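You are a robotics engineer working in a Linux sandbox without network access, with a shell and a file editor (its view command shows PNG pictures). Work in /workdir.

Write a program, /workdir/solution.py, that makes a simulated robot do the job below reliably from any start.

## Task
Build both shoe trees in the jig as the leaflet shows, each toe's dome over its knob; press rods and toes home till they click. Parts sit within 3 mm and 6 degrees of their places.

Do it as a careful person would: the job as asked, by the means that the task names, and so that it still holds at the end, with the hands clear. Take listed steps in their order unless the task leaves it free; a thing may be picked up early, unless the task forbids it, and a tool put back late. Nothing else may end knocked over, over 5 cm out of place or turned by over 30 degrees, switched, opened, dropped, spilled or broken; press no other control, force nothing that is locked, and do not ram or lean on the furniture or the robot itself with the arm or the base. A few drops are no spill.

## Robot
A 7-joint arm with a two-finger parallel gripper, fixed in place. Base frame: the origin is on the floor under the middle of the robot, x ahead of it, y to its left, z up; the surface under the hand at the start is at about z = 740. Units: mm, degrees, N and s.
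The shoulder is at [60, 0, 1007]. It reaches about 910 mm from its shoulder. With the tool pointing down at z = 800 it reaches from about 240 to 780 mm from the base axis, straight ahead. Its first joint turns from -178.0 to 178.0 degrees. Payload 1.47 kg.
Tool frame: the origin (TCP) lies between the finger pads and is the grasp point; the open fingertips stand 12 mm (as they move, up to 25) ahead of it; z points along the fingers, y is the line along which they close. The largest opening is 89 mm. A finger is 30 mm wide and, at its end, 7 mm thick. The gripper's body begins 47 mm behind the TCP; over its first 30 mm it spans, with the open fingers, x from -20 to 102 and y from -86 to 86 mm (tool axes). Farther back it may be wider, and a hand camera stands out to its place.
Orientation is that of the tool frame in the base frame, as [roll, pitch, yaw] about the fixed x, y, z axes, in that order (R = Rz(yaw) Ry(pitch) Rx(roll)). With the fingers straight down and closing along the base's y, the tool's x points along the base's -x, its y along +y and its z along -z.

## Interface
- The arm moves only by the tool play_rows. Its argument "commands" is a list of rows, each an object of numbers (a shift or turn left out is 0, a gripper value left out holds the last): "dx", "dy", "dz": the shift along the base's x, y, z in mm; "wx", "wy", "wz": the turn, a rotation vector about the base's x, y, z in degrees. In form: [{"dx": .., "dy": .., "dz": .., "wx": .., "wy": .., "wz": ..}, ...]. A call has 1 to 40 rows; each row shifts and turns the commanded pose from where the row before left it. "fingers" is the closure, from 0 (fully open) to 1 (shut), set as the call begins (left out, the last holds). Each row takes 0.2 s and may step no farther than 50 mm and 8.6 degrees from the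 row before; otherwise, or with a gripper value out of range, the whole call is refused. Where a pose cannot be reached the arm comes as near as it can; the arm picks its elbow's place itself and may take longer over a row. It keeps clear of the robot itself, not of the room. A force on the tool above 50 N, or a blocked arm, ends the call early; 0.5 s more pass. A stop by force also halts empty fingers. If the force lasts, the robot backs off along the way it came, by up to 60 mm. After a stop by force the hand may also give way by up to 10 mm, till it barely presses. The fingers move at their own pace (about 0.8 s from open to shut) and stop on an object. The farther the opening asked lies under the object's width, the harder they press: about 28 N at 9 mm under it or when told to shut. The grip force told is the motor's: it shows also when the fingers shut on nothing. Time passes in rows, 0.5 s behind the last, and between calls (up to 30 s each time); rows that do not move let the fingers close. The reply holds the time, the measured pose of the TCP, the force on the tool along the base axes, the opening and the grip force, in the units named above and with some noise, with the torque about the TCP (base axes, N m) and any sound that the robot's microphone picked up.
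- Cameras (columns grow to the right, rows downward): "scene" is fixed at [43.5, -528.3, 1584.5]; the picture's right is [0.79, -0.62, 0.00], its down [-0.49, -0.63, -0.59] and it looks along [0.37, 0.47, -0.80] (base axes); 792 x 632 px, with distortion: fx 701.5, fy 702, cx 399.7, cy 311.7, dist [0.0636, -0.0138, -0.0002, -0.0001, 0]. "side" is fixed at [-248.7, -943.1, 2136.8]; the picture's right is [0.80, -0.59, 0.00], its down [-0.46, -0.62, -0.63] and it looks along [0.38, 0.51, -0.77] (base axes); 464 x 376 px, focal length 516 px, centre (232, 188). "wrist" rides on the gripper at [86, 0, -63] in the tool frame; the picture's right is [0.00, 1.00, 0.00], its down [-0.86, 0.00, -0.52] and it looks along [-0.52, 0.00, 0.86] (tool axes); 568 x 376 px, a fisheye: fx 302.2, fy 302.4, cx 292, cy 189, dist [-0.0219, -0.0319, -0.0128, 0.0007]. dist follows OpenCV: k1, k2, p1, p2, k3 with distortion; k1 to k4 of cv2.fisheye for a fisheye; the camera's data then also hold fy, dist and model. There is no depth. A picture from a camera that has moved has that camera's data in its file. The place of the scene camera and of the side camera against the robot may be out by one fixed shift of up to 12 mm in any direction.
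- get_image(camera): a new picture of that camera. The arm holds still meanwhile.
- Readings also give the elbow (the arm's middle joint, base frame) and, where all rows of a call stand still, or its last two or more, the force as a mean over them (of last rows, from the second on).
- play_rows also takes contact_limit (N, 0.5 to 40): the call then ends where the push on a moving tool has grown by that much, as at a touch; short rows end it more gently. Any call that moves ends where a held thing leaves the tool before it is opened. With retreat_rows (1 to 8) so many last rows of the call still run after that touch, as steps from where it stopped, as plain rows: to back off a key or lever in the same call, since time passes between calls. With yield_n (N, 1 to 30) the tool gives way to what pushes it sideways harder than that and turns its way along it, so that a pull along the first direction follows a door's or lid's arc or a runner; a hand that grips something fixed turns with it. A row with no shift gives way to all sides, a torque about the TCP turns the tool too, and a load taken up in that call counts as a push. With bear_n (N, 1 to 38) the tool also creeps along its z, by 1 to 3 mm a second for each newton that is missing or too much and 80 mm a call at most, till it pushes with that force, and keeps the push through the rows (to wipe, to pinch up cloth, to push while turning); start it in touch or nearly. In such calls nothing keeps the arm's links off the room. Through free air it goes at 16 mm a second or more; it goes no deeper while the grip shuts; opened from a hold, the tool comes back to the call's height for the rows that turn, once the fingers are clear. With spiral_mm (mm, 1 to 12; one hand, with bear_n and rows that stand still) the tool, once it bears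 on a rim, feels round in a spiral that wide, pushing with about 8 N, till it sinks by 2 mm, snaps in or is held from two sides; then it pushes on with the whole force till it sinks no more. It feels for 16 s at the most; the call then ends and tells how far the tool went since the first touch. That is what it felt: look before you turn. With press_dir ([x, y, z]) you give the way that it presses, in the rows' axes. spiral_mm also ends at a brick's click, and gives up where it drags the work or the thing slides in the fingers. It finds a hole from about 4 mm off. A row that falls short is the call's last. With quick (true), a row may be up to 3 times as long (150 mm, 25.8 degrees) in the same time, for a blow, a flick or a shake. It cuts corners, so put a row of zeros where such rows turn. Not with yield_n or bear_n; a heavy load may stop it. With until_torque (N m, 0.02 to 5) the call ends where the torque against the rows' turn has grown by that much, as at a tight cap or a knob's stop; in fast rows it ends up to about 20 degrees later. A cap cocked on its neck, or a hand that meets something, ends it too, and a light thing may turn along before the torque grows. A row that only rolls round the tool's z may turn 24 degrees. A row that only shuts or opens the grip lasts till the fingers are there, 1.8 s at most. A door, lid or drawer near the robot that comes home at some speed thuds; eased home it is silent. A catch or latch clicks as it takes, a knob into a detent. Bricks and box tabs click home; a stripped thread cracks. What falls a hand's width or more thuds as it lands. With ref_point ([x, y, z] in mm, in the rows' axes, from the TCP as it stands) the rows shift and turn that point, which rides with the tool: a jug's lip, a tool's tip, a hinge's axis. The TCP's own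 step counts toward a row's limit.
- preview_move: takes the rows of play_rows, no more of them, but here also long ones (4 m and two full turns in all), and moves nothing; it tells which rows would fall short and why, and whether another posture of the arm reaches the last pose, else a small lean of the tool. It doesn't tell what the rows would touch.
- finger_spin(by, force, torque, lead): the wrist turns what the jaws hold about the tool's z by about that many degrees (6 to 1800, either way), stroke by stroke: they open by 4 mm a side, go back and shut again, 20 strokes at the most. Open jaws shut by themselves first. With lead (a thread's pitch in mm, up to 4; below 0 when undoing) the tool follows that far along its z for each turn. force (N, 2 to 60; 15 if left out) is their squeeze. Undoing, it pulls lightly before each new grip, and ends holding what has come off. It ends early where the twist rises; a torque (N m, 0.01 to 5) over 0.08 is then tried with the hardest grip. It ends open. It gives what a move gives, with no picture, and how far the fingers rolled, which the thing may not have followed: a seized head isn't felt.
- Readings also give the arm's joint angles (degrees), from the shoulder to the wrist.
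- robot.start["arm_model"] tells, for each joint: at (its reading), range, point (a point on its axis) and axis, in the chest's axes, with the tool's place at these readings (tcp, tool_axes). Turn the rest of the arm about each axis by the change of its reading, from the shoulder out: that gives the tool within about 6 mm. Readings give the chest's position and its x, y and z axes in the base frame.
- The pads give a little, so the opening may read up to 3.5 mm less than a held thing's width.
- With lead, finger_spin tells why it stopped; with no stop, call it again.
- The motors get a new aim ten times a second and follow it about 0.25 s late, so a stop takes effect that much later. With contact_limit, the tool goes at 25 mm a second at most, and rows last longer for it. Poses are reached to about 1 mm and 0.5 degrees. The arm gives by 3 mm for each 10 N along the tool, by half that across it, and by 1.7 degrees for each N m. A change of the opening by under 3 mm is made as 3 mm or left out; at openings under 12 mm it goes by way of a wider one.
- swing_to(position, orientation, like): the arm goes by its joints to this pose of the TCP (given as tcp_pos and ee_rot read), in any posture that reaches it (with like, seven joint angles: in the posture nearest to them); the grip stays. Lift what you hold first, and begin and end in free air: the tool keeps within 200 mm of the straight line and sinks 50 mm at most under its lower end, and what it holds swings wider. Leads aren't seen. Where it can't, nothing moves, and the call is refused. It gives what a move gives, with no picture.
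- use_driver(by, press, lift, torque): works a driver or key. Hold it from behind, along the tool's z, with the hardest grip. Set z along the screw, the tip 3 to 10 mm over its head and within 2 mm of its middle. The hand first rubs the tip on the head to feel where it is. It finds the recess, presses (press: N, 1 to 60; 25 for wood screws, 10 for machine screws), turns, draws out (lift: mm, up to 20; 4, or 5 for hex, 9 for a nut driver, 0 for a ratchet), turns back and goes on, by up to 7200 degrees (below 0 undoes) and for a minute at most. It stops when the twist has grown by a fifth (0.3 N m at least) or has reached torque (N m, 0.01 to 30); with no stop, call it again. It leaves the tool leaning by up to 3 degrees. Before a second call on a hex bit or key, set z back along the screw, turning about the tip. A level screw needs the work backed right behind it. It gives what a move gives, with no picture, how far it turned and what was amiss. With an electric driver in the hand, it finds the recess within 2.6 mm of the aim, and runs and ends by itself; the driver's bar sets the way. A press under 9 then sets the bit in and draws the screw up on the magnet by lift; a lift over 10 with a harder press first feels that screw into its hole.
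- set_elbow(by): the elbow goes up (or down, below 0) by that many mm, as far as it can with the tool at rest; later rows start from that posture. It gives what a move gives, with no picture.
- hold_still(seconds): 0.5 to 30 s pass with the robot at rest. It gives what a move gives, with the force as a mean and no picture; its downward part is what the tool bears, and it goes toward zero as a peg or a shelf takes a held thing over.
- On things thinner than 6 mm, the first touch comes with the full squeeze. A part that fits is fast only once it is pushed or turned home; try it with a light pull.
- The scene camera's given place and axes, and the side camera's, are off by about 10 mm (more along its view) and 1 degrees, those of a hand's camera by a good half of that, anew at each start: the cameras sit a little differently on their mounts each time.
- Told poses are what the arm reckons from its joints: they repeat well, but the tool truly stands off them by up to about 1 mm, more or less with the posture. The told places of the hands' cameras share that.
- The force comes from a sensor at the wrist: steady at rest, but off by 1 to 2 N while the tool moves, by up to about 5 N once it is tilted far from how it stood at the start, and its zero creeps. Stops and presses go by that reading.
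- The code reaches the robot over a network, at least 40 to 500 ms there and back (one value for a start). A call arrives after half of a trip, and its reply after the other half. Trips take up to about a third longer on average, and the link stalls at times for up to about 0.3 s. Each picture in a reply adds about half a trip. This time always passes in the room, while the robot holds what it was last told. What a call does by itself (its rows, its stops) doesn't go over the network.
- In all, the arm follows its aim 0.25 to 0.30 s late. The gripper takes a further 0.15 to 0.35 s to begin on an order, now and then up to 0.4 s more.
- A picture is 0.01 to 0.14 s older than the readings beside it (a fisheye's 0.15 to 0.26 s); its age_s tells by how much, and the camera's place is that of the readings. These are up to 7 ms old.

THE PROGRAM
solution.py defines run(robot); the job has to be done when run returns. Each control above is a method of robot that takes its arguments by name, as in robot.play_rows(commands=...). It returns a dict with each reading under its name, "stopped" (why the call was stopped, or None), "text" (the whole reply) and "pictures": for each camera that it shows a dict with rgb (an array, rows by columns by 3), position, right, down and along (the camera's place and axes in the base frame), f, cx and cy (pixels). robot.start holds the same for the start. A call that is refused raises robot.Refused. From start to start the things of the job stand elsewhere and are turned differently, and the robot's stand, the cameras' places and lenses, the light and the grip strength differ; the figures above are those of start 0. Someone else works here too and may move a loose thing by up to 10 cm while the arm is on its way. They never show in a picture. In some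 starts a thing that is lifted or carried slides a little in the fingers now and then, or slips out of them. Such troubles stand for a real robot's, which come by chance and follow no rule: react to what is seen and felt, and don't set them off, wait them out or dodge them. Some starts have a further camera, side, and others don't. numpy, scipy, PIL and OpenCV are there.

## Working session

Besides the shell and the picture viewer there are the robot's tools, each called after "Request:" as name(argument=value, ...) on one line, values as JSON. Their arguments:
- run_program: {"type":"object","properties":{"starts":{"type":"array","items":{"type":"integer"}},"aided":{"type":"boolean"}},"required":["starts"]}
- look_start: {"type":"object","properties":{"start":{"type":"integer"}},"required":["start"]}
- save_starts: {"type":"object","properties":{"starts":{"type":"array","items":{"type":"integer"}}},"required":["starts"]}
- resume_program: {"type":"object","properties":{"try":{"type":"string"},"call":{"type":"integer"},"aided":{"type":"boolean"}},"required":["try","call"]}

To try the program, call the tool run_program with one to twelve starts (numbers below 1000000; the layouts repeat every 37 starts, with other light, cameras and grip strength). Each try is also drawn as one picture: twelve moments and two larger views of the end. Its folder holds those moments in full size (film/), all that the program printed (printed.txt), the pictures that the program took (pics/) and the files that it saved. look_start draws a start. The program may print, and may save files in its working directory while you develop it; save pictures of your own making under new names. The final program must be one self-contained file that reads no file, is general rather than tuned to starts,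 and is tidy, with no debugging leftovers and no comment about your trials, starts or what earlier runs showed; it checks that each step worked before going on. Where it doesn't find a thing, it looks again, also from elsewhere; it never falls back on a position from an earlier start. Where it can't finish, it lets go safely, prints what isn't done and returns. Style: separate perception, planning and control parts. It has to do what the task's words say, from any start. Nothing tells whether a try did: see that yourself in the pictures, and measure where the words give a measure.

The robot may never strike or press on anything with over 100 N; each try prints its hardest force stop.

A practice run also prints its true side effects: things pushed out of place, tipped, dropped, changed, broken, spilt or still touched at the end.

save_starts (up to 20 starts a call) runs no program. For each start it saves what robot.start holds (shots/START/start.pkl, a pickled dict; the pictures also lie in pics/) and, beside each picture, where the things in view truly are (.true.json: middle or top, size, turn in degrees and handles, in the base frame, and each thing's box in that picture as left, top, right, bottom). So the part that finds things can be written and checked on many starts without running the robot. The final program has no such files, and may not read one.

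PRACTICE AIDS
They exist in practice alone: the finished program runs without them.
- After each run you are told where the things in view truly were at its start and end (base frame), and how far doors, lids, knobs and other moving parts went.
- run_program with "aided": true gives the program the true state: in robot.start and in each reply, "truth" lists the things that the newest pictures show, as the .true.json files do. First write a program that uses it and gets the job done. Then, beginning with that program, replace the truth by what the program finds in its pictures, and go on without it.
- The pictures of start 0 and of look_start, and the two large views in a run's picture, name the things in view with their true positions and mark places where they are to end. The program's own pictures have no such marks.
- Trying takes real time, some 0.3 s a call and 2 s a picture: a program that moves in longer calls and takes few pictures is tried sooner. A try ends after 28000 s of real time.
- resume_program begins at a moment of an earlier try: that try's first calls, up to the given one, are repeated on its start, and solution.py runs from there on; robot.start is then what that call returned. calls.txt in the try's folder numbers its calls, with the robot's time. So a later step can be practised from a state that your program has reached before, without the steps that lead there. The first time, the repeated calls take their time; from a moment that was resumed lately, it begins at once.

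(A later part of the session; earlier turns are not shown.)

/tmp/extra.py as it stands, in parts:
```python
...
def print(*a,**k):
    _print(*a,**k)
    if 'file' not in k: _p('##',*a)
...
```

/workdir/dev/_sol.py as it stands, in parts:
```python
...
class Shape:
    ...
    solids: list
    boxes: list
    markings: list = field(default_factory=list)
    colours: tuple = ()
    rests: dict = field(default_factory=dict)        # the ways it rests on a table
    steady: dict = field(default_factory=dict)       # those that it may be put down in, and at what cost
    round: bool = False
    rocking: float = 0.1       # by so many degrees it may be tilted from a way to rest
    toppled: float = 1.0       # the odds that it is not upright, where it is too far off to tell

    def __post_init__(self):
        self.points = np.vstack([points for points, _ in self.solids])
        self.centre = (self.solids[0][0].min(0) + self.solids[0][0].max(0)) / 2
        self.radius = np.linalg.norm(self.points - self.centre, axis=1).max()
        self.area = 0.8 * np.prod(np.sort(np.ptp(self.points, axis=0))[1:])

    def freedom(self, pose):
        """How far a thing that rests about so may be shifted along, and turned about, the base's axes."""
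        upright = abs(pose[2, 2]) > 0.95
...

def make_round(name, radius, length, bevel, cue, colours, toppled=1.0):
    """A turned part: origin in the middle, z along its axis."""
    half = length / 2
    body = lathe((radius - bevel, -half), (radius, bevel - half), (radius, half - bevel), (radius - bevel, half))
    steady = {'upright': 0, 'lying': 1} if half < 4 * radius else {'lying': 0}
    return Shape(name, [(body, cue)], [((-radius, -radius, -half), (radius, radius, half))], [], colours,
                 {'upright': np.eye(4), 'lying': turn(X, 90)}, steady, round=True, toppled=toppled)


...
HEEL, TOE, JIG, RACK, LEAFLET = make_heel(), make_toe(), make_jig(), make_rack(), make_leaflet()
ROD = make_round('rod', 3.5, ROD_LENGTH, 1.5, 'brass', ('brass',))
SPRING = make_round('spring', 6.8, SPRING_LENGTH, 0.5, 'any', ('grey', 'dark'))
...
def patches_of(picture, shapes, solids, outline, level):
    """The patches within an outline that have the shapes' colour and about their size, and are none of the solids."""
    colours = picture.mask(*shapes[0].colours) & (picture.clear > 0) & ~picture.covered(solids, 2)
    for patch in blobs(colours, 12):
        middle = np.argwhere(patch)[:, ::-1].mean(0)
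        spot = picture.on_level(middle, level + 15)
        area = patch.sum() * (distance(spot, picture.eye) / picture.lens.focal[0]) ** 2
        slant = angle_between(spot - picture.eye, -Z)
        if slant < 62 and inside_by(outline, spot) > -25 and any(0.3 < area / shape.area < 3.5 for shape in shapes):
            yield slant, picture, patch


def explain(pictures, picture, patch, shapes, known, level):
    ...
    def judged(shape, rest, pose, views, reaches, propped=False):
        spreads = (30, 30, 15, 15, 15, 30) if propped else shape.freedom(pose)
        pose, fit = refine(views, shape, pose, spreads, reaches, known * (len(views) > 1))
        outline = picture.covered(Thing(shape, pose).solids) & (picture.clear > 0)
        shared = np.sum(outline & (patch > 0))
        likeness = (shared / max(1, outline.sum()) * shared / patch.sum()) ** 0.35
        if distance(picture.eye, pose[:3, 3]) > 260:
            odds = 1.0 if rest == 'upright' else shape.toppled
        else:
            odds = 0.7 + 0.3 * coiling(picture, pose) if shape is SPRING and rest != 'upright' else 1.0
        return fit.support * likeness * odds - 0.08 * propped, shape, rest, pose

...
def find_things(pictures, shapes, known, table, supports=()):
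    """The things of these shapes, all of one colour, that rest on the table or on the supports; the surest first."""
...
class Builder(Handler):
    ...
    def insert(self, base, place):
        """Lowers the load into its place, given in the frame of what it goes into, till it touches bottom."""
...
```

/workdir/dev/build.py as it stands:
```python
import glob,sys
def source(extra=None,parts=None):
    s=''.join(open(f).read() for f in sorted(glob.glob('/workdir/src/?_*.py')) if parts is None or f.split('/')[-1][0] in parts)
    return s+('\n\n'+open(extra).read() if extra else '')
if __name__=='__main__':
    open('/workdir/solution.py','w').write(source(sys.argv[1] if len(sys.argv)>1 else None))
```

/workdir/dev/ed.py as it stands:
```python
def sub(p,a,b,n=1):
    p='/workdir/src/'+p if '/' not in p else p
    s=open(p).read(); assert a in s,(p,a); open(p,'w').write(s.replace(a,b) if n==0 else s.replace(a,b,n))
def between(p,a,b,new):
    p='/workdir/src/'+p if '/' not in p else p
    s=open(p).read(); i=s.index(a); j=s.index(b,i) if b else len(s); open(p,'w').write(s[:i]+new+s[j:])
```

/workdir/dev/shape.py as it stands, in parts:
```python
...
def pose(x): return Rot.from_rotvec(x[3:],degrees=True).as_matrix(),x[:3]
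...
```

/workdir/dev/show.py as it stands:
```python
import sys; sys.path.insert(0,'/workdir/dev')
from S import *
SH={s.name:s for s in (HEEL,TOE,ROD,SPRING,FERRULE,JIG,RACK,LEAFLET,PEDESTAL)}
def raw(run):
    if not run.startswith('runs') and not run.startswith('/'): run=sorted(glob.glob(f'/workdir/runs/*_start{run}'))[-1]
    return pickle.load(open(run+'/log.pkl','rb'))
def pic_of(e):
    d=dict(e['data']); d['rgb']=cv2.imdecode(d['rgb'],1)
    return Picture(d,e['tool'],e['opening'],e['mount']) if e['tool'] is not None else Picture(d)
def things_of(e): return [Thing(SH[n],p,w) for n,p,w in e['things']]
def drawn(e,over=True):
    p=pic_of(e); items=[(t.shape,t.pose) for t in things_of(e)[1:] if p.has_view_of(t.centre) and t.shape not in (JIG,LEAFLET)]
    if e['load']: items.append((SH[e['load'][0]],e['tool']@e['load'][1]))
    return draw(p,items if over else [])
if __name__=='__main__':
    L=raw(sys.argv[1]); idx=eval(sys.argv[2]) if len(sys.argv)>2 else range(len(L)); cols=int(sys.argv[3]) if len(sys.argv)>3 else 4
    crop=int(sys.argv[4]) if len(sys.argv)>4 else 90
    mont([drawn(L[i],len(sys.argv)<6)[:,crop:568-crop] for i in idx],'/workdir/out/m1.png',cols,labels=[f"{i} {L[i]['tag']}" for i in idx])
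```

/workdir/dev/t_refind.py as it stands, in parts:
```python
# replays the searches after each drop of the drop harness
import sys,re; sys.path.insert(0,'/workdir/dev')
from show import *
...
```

View /workdir/out/m1.png

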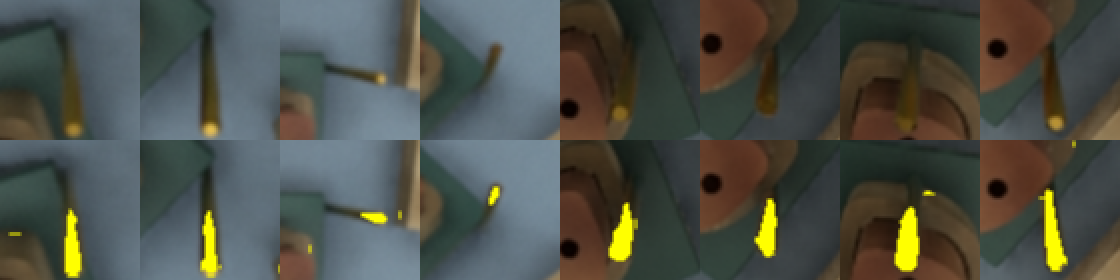

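```bash
cd /workdir && OMP_NUM_THREADS=1 python3 dev/t_refind.py runs/034_start99 runs/034_start119 runs/034_start120 runs/025_start30 runs/025_start31 runs/024_start6* 2>&1 | grep " rod " | cut -c1-100 > /tmp/before.txt; cat > /tmp/e7.py <<'EOF'
import sys; sys.path.insert(0,'/workdir/dev')
from ed import *
sub('b_things.py',"""    toppled: float = 1.0       # the odds that it is not upright, where it is too far off to tell
""","""    toppled: float = 1.0       # the odds that it is not upright, where it is too far off to tell
    coloured: float = 1.0      # the share of it that shows its own colour, and not a mirrored one, when upright
""")
sub('b_things.py',"def make_round(name, radius, length, bevel, cue, colours, toppled=1.0):","def make_round(name, radius, length, bevel, cue, colours, **looks):")
sub('b_things.py',"round=True, toppled=toppled)","round=True, **looks)")
sub('b_things.py',"'brass', ('brass',))","'brass', ('brass',), coloured=0.45)")
sub('c_see.py',"any(0.3 < area / shape.area < 3.5 for shape in shapes)","any(0.3 * shape.coloured < area / shape.area < 3.5 for shape in shapes)")
sub('c_see.py',"""        likeness = (shared / max(1, outline.sum()) * shared / patch.sum()) ** 0.35
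""","""        expected = max(1, shared, outline.sum() * (shape.coloured if rest == 'upright' else 1))
        likeness = (shared / expected * shared / patch.sum()) ** 0.35
""")
EOF
python3 /tmp/e7.py; OMP_NUM_THREADS=1 python3 dev/t_refind.py runs/034_start99 runs/034_start119 runs/034_start120 runs/025_start30 runs/025_start31 runs/024_start6* 2>&1 | grep " rod " | cut -c1-100 > /tmp/after.txt; cat /tmp/before.txt; echo; cat /tmp/after.txt; cat > /tmp/t6.py <<'EOF'
import sys; sys.path.insert(0,'/workdir/dev')
from show import *
import _sol
_e=_sol.explain
def ex(*a):
    r=_e(*a); print('  ex',r[0].centre,r[0].pose[2,2].round(1),round(r[1],2)); return r
_sol.explain=ex
for run,idx in (('runs/034_start119',(51,52)),('runs/034_start119',range(53,58)),('runs/029_start74',(27,28)),('runs/029_start74',(29,30,31))):
    L=raw(run); P=[pic_of(L[i]) for i in idx]; T=[t for t in things_of(L[idx[0]])[1:] if not(t.shape is ROD and t.where=='loose')]
    print(run,[t.centre for t in find_things(P,[ROD],T,L[idx[0]]['table'],[t for t in T if t.shape in (RACK,JIG)])])
EOF
python3 /tmp/t6.py
```

```text
034_start99 28 rod loose err [ 1.6  0.8 -0.5] z 4 tilt 90 90 0.2s
034_start99 52 rod loose err [ 0.1  0.5 -0.5] z 4 tilt 90 90 0.2s
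034_start119 51 rod NONE
034_start120 34 rod loose err [ 0.1 -0.3 -0.5] z 4 tilt 90 90 0.4s
024_start60 37 rod loose err [0.8 1.5 1.8] z 24 tilt 68 69 0.6s
024_start60 62 rod loose err [ 0.6  0.7 -0.5] z 4 tilt 90 90 1.0s
024_start62 24 rod loose err [0.1 0.1 1.5] z 27 tilt 117 116 0.5s
024_start64 36 rod loose err [ 0.1  0.  -0.7] z 30 tilt 77 77 0.5s
024_start64 58 rod loose err [-0.5  0.1 -0.5] z 4 tilt 90 90 0.2s
024_start65 54 rod loose err [ 0.  -1.5 -0.5] z 4 tilt 90 90 0.1s

034_start99 28 rod loose err [ 1.6  0.8 -0.5] z 4 tilt 90 90 0.5s
034_start99 52 rod loose err [ 0.1  0.5 -0.5] z 4 tilt 90 90 0.2s
034_start119 51 rod loose err [-0.3  1.  -0.5] z 55 tilt 0 1 0.5s
034_start120 34 rod loose err [ 0.1 -0.3 -0.5] z 4 tilt 90 90 0.4s
024_start60 37 rod loose err [0.8 1.5 1.8] z 24 tilt 68 69 0.6s
024_start60 62 rod loose err [-31.3  24.1  -0.5] z 4 tilt 90 90 0.2s
024_start62 24 rod loose err [0.1 0.1 1.5] z 27 tilt 117 116 0.5s
024_start64 36 rod loose err [ 0.1  0.  -0.7] z 30 tilt 77 77 0.4s
024_start64 58 rod loose err [-0.5  0.1 -0.5] z 4 tilt 90 90 0.2s
024_start65 54 rod loose err [ 0.  -1.5 -0.5] z 4 tilt 90 90 0.1s
  ex [ 493.68 -134.03  794.5 ] 1.0 0.67
  ex [228.09  30.54 743.5 ] 0.0 0.09
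  ex [ 493.67 -134.03  794.5 ] 1.0 0.69
  ex [ 493.62 -134.59  810.86] 1.0 0.59
runs/034_start119 [array([ 493.67, -134.03,  794.5 ])]
  ex [ 493.21 -134.41  794.5 ] 1.0 0.66
  ex [ 853.71 -588.24  743.5 ] 0.0 0.26
  ex [ 819.63 -508.19  794.5 ] 1.0 0.14
  ex [ 493.16 -134.11  810.14] 1.0 0.58
  ex [ 474.66 -324.44  822.25] 1.0 0.15
  ex [ 470.7  -297.57  771.23] -0.0 0.45
  ex [ 493.21 -134.32  794.5 ] 1.0 0.62
  ex [ 471.3  -288.15  771.21] -0.0 0.41
runs/034_start119 [array([ 493.21, -134.41,  794.5 ])]
  ex [ 441.36 -175.88  794.5 ] 1.0 0.54
  ex [ 229.31 -118.31  743.5 ] -0.0 0.14
  ex [ 453.11 -163.07  809.93] 1.0 0.8
runs/029_start74 [array([ 453.11, -163.07,  809.93])]
  ex [ 178.21 -135.29  743.5 ] -0.0 0.12
  ex [220.71  -7.88 743.5 ] -0.0 0.11
  ex [220.3   62.32 743.5 ] -0.0 0.29
  ex [221.3  -18.45 743.5 ] -0.0 0.18
  ex [220.14  59.49 743.5 ] 0.0 0.4
  ex [220.   151.81 794.5 ] 1.0 0.29
  ex [ 452.32 -163.19  805.41] 1.0 0.7
runs/029_start74 [array([ 452.32, -163.19,  805.41])]
```

```bash
cd /workdir && ls src dev && wc -l src/*.py && python3 dev/build.py dev/log.py && wc -l solution.py
```

```text
dev:
S.py
_sol.py
audit.py
ba0.py
ba1.py
build.py
ed.py
fit1.py
lib.py
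log.py
mont.py
shape.py
show.py
t_cal.py
t_carry.py
t_far.py
t_find.py
t_heel.py
t_jig.py
t_plan.py
t_refind.py
t_rod.py
t_shots.py
t_wall.py
tr.sh
truth.py
x1.py
x2.py
x3.py
x_drag.py
x_drop.py
x_press.py
x_resume.py

src:
a_base.py
b_things.py
c_see.py
d_plan.py
e_control.py
f_job.py
    91 src/a_base.py
   194 src/b_things.py
   496 src/c_see.py
   550 src/d_plan.py
   131 src/e_control.py
   569 src/f_job.py
  2031 total
2103 solution.py
```

```bash
cd /workdir && cat src/a_base.py src/b_things.py
```

```text
"""Builds a pair of shoe trees in their jig: heels, rods, springs, ferrules, toes.

Lengths are in mm, angles in degrees, forces in N. A pose is a 4 x 4 matrix in the base frame.
The parts of this file: geometry, the things' shapes, perception, planning, control, and last the job.
"""
import contextlib
import functools
import itertools
from dataclasses import dataclass, field

import cv2
import numpy as np
from scipy.ndimage import gaussian_filter1d
from scipy.spatial import ConvexHull
from scipy.spatial.transform import Rotation

# ======================================================================================
# Geometry
# ======================================================================================

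X, Y, Z = np.eye(3)


def unit(v):
    v = np.asarray(v, float)
    return v / (np.linalg.norm(v, axis=-1, keepdims=True) + 1e-12)


def wrap(angle):
    return (angle + 180.0) % 360.0 - 180.0


def frame(rotation=None, position=(0, 0, 0)):
    pose = np.eye(4)
    if rotation is not None:
        pose[:3, :3] = rotation
    pose[:3, 3] = position
    return pose


def shift(x=0.0, y=0.0, z=0.0):
    return frame(position=(x, y, z))


def turn(axis, angle=1.0):
    """The turn about an axis by its length times the angle."""
    return frame(cv2.Rodrigues(np.radians(np.asarray(axis, float) * angle))[0])


def nudge(step):
    """The pose made of a shift (first three numbers) and a rotation vector (last three)."""
    return shift(*step[:3]) @ turn(step[3:6])


def inverse(pose):
    return frame(pose[:3, :3].T, -pose[:3, :3].T @ pose[:3, 3])


def apply(pose, points):
    return np.asarray(points, float) @ pose[:3, :3].T + pose[:3, 3]


def moved(pose, by):
    return shift(*by) @ pose


def turned_about(pose, point, rotation_vector):
    return shift(*point) @ turn(rotation_vector) @ shift(*-np.asarray(point)) @ pose


def rotation_between(start, end):
    """The rotation vector, in base axes, that turns one pose's axes into the other's."""
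    return Rotation.from_matrix(end[:3, :3] @ start[:3, :3].T).as_rotvec(degrees=True)


def roll_pitch_yaw(pose):
    yaw = heading(pose[:, 0])
    rest = turn(Z, -yaw) @ pose
    return [float(heading(rest[1, 1:3] * (1, -1))), float(heading(rest[[0, 2], 0] * (1, -1))), float(yaw)]


def angle_between(a, b):
    return np.degrees(np.arccos(np.clip(unit(a) @ unit(b), -1, 1)))


def heading(vector):
    return np.degrees(np.arctan2(vector[1], vector[0]))


def distance(a, b):
    return np.linalg.norm(np.asarray(a, float) - b)


# ======================================================================================
# The things: their shapes, in their own frames
# ======================================================================================

TABLE_Z = 740.0
HOLE_X = 14.0                  # the two holes of a heel or toe lie this far to either side
SOCKET_X = 75.0                # likewise the two sockets of the jig
ROD_LENGTH, SPRING_LENGTH, FERRULE_LENGTH = 109.0, 45.0, 12.0
HEEL_HEIGHT = 70.0
RACK_HEIGHT, PEG_HEIGHT = 28.0, 10.0
RACK_PLACES = (-60.0, -20.0, 20.0, 60.0)
RACK_ROW = 24.0
PLATE_HEIGHT, RIM_HEIGHT = 15.0, 49.2
LEAFLET_WIDTH, LEAFLET_HEIGHT, LEAFLET_LEAN = 424.0, 305.0, 28.0


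def d_section(half_width, flat, dome, z, widest=0.29, count=40):
    """A D-shaped outline at height z, flat towards -y and domed towards +y."""
    t = np.arange(count) * 2 * np.pi / count
    power = np.where(np.sin(t) >= 0, 0.84, 0.41)
    x = np.sign(np.cos(t)) * np.abs(np.cos(t)) ** power
    y = widest + ((np.sin(t) >= 0) - widest) * np.abs(np.sin(t)) ** power
    return np.c_[half_width * x, flat + (dome - flat) * y, np.full(count, z)]


def circle(radius, z, count=20):
    t = np.arange(count) * 2 * np.pi / count
    return np.c_[radius * np.cos(t), radius * np.sin(t), np.full(count, z)]


def rectangle(half_x, half_y, z):
    return np.array([[half_x, half_y, z], [-half_x, half_y, z], [-half_x, -half_y, z], [half_x, -half_y, z]])


def lathe(*profile):
    return np.vstack([circle(radius, z) for radius, z in profile])


@dataclass
class Marking:
    """A closed outline on a face, seen only from the side that the face's normal points to."""
    corners: np.ndarray
    normal: np.ndarray
    cue: str


@dataclass(eq=False)
class Shape:
    """What is known of a kind of thing: convex solids and markings to see, boxes to keep clear of."""
    name: str
    solids: list
    boxes: list
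    markings: list = field(default_factory=list)
    colours: tuple = ()
    rests: dict = field(default_factory=dict)        # the ways it rests on a table
    steady: dict = field(default_factory=dict)       # those that it may be put down in, and at what cost
    round: bool = False
    rocking: float = 0.1       # by so many degrees it may be tilted from a way to rest
    toppled: float = 1.0       # the odds that it is not upright, where it is too far off to tell
    coloured: float = 1.0      # the share of it that shows its own colour, and not a mirrored one, when upright

    def __post_init__(self):
        self.points = np.vstack([points for points, _ in self.solids])
        self.centre = (self.solids[0][0].min(0) + self.solids[0][0].max(0)) / 2
        self.radius = np.linalg.norm(self.points - self.centre, axis=1).max()
        self.area = 0.8 * np.prod(np.sort(np.ptp(self.points, axis=0))[1:])

    def freedom(self, pose):
        """How far a thing that rests about so may be shifted along, and turned about, the base's axes."""
        upright = abs(pose[2, 2]) > 0.95
        tilt = 0.1 if upright else self.rocking
        return 30, 30, 0.3 if upright or self.round else 0.8, tilt, tilt, 0.01 if upright and self.round else 30

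    def turn_range(self, rest):
        """Through how many degrees about the vertical it takes up different places when it rests so."""
        return 360 if not self.round else 180 if rest == 'lying' else 1

    def resting(self, rest, x, y, yaw, level=TABLE_Z):
        """The pose in which the thing rests on a level with its centre over (x, y)."""
        pose = turn(Z, yaw) @ self.rests[rest] @ shift(*-self.centre)
        return moved(pose, (x, y, level - apply(pose, self.points)[:, 2].min()))

    def settled(self, pose):
        """The pose that the thing comes to rest in when it is let go on the table about so."""
        ups = [rest[2, :3] for rest in self.rests.values()]
        if self.round:
            ups = [unit(pose[2, :3] * (Z if abs(pose[2, 2]) > 0.7 else X + Y))]
        up = pose[:3, :3] @ max(ups, key=lambda up: pose[2, :3] @ up)
        pose = turned_about(pose, apply(pose, self.centre), unit(np.cross(up, Z)) * angle_between(up, Z))
        return moved(pose, (TABLE_Z - apply(pose, self.points)[:, 2].min()) * Z)


def holes(z, normal):
    return [Marking(circle(3.75, z, 16) + side * HOLE_X * X, normal, 'dark') for side in (-1, 1)]


def make_heel():
    """Origin between the holes on top, +y towards the knob."""
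    levels = ((-70, 17.8, -15.5, 15.8), (-66, 21.0, -18.3, 18.7), (-60, 23.6, -19.8, 21.8), (-50, 25.8, -20.7, 24.4),
              (-40, 26.9, -21.0, 25.9), (0, 27.0, -21.0, 26.0))
    body = np.vstack([d_section(half, flat, dome, z) for z, half, flat, dome in levels])
    knob = apply(shift(z=-14) @ turn(X, -90), lathe((2.8, 30.5), (6.5, 35.0), (6.5, 37.5), (4.5, 39.5)))
    rests = {'upright': np.eye(4), 'upside down': turn(X, 180), 'on its flat': turn(X, 90)}
    for roll, pitch in ((0, 20), (25, 18), (45, 9), (60, 0), (82, 0)):        # the knob props it up
        rests.update({f'rolled by {side}': turn(X, pitch - 90) @ turn(Z, side) for side in (-roll, roll)})
    steady = {'upright': 0, 'upside down': 0, 'on its flat': 0, 'rolled by -82': 2, 'rolled by 82': 2}
    return Shape('heel', [(body, 'wood'), (knob, 'brass')], [((-27, -21, -70), (27, 26, 0)), ((-7, 26, -21), (7, 40, -7))],
                 holes(0, Z), ('wood', 'brass'), rests, steady, rocking=4.0)


def make_toe():
    """Origin between the holes in its foot, +y towards the dome, +z towards the tip."""
    levels = ((0, 38.9, -20.8, 25.9), (30, 38.9, -20.9, 25.6), (45, 38.9, -20.8, 23.3), (60, 37.9, -20.7, 20.0),
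              (75, 35.9, -20.4, 16.2), (90, 32.4, -19.8, 12.2), (100, 29.3, -19.2, 9.2), (110, 24.6, -18.4, 5.8),
              (117, 19.9, -17.3, 2.7), (122, 14.8, -16.1, -0.3), (125, 9.6, -14.1, -3.4), (126, 6.8, -13.0, -5.4))
    body = np.vstack([d_section(half, flat, dome, z) for z, half, flat, dome in levels])

    def slot(x, y_low, y_high, normal):
        corners = [[x - 1.75, y_low, 45], [x + 1.75, y_low, 45], [x + 1.75, y_high, 85], [x - 1.75, y_high, 85]]
        return Marking(np.array(corners), unit(normal), 'dark')

    slots = [slot(x, -20.6, -19.5, -Y) for x in (-20, 20)]
    slots += [slot(x, 19.6, 9.2, (x / 45, 1, 0.26)) for x in (-20, 20)]
    rests = {'upright': np.eye(4), 'on its dome': turn(X, -103.5), 'on its sole': turn(X, 90)}
    return Shape('toe', [(body, 'wood')], [((-39, -21, 0), (39, 26, 70)), ((-36, -21, 70), (36, 17, 126))],
                 holes(0, -Z) + slots, ('wood',), rests, dict.fromkeys(rests, 0), rocking=2.0)


def make_round(name, radius, length, bevel, cue, colours, **looks):
    """A turned part: origin in the middle, z along its axis."""
    half = length / 2
    body = lathe((radius - bevel, -half), (radius, bevel - half), (radius, half - bevel), (radius - bevel, half))
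    steady = {'upright': 0, 'lying': 1} if half < 4 * radius else {'lying': 0}
    return Shape(name, [(body, cue)], [((-radius, -radius, -half), (radius, radius, half))], [], colours,
                 {'upright': np.eye(4), 'lying': turn(X, 90)}, steady, round=True, **looks)


def make_jig():
    """Origin on the table under its middle, +y towards the sockets' round sides."""
    plate = np.vstack([rectangle(129.6, 54.6, z) for z in (0, PLATE_HEIGHT)])
    sockets = [np.vstack([d_section(37, -31, 36.1, z, 0.36) for z in (PLATE_HEIGHT, RIM_HEIGHT)]) + x * X
               for x in (-SOCKET_X, SOCKET_X)]
    return Shape('jig', [(plate, 'green')] + [(socket, 'beige') for socket in sockets],
                 [(solid.min(0), solid.max(0)) for solid in (plate, *sockets)])


def make_rack():
    """Origin on the table under its middle, the springs' row towards +y."""
    block = np.vstack([rectangle(85, 45, z) for z in (0, RACK_HEIGHT)])
    pegs = [((x - 3, RACK_ROW - 3, RACK_HEIGHT), (x + 3, RACK_ROW + 3, RACK_HEIGHT + PEG_HEIGHT)) for x in RACK_PLACES]
    return Shape('rack', [(block, 'beige')], [((-85, -45, 0), (85, 45, RACK_HEIGHT)), *pegs], [], ('beige',),
                 {'upright': np.eye(4)})


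def make_leaflet():
    """Origin in the middle of its lower edge, z up along its face, +y out of its face."""
    half = LEAFLET_WIDTH / 2
    board = np.vstack([rectangle(half, 0.5, z) for z in (0, LEAFLET_HEIGHT)])
    return Shape('leaflet', [(board, 'paper')], [((-half - 5, -200, -5), (half + 5, 3, LEAFLET_HEIGHT + 10))])


HEEL, TOE, JIG, RACK, LEAFLET = make_heel(), make_toe(), make_jig(), make_rack(), make_leaflet()
ROD = make_round('rod', 3.5, ROD_LENGTH, 1.5, 'brass', ('brass',), coloured=0.45)
SPRING = make_round('spring', 6.8, SPRING_LENGTH, 0.5, 'any', ('grey', 'dark'))
FERRULE = make_round('ferrule', 8.0, FERRULE_LENGTH, 0.6, 'dark', ('dark', 'grey'), toppled=0.8)
PEDESTAL = Shape('pedestal', [(rectangle(1, 1, 0), 'any')], [((-150, -90, -600), (85, 90, 60))])


@dataclass(eq=False)
class Thing:
    shape: Shape
    pose: np.ndarray
    where: str = 'loose'       # or 'racked', 'built in', 'fixed'

    @property
    def centre(self):
        return apply(self.pose, self.shape.centre)

    @property
    def solids(self):
        return [apply(self.pose, points) for points, _ in self.shape.solids]

    def top_over(self, point):
        """The point of the thing's upper side that lies over a point."""
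        faces = ConvexHull(self.solids[0]).equations
        faces = faces[faces[:, 2] > 0.01]
        return np.r_[point[:2], (-(faces[:, :2] @ point[:2] + faces[:, 3]) / faces[:, 2]).min()]

    @property
    def boxes(self):
        """Each box as the pose of its middle and its half sizes."""
        return [(self.pose @ shift(*np.add(low, high) / 2), np.subtract(high, low) / 2) for low, high in self.shape.boxes]
```

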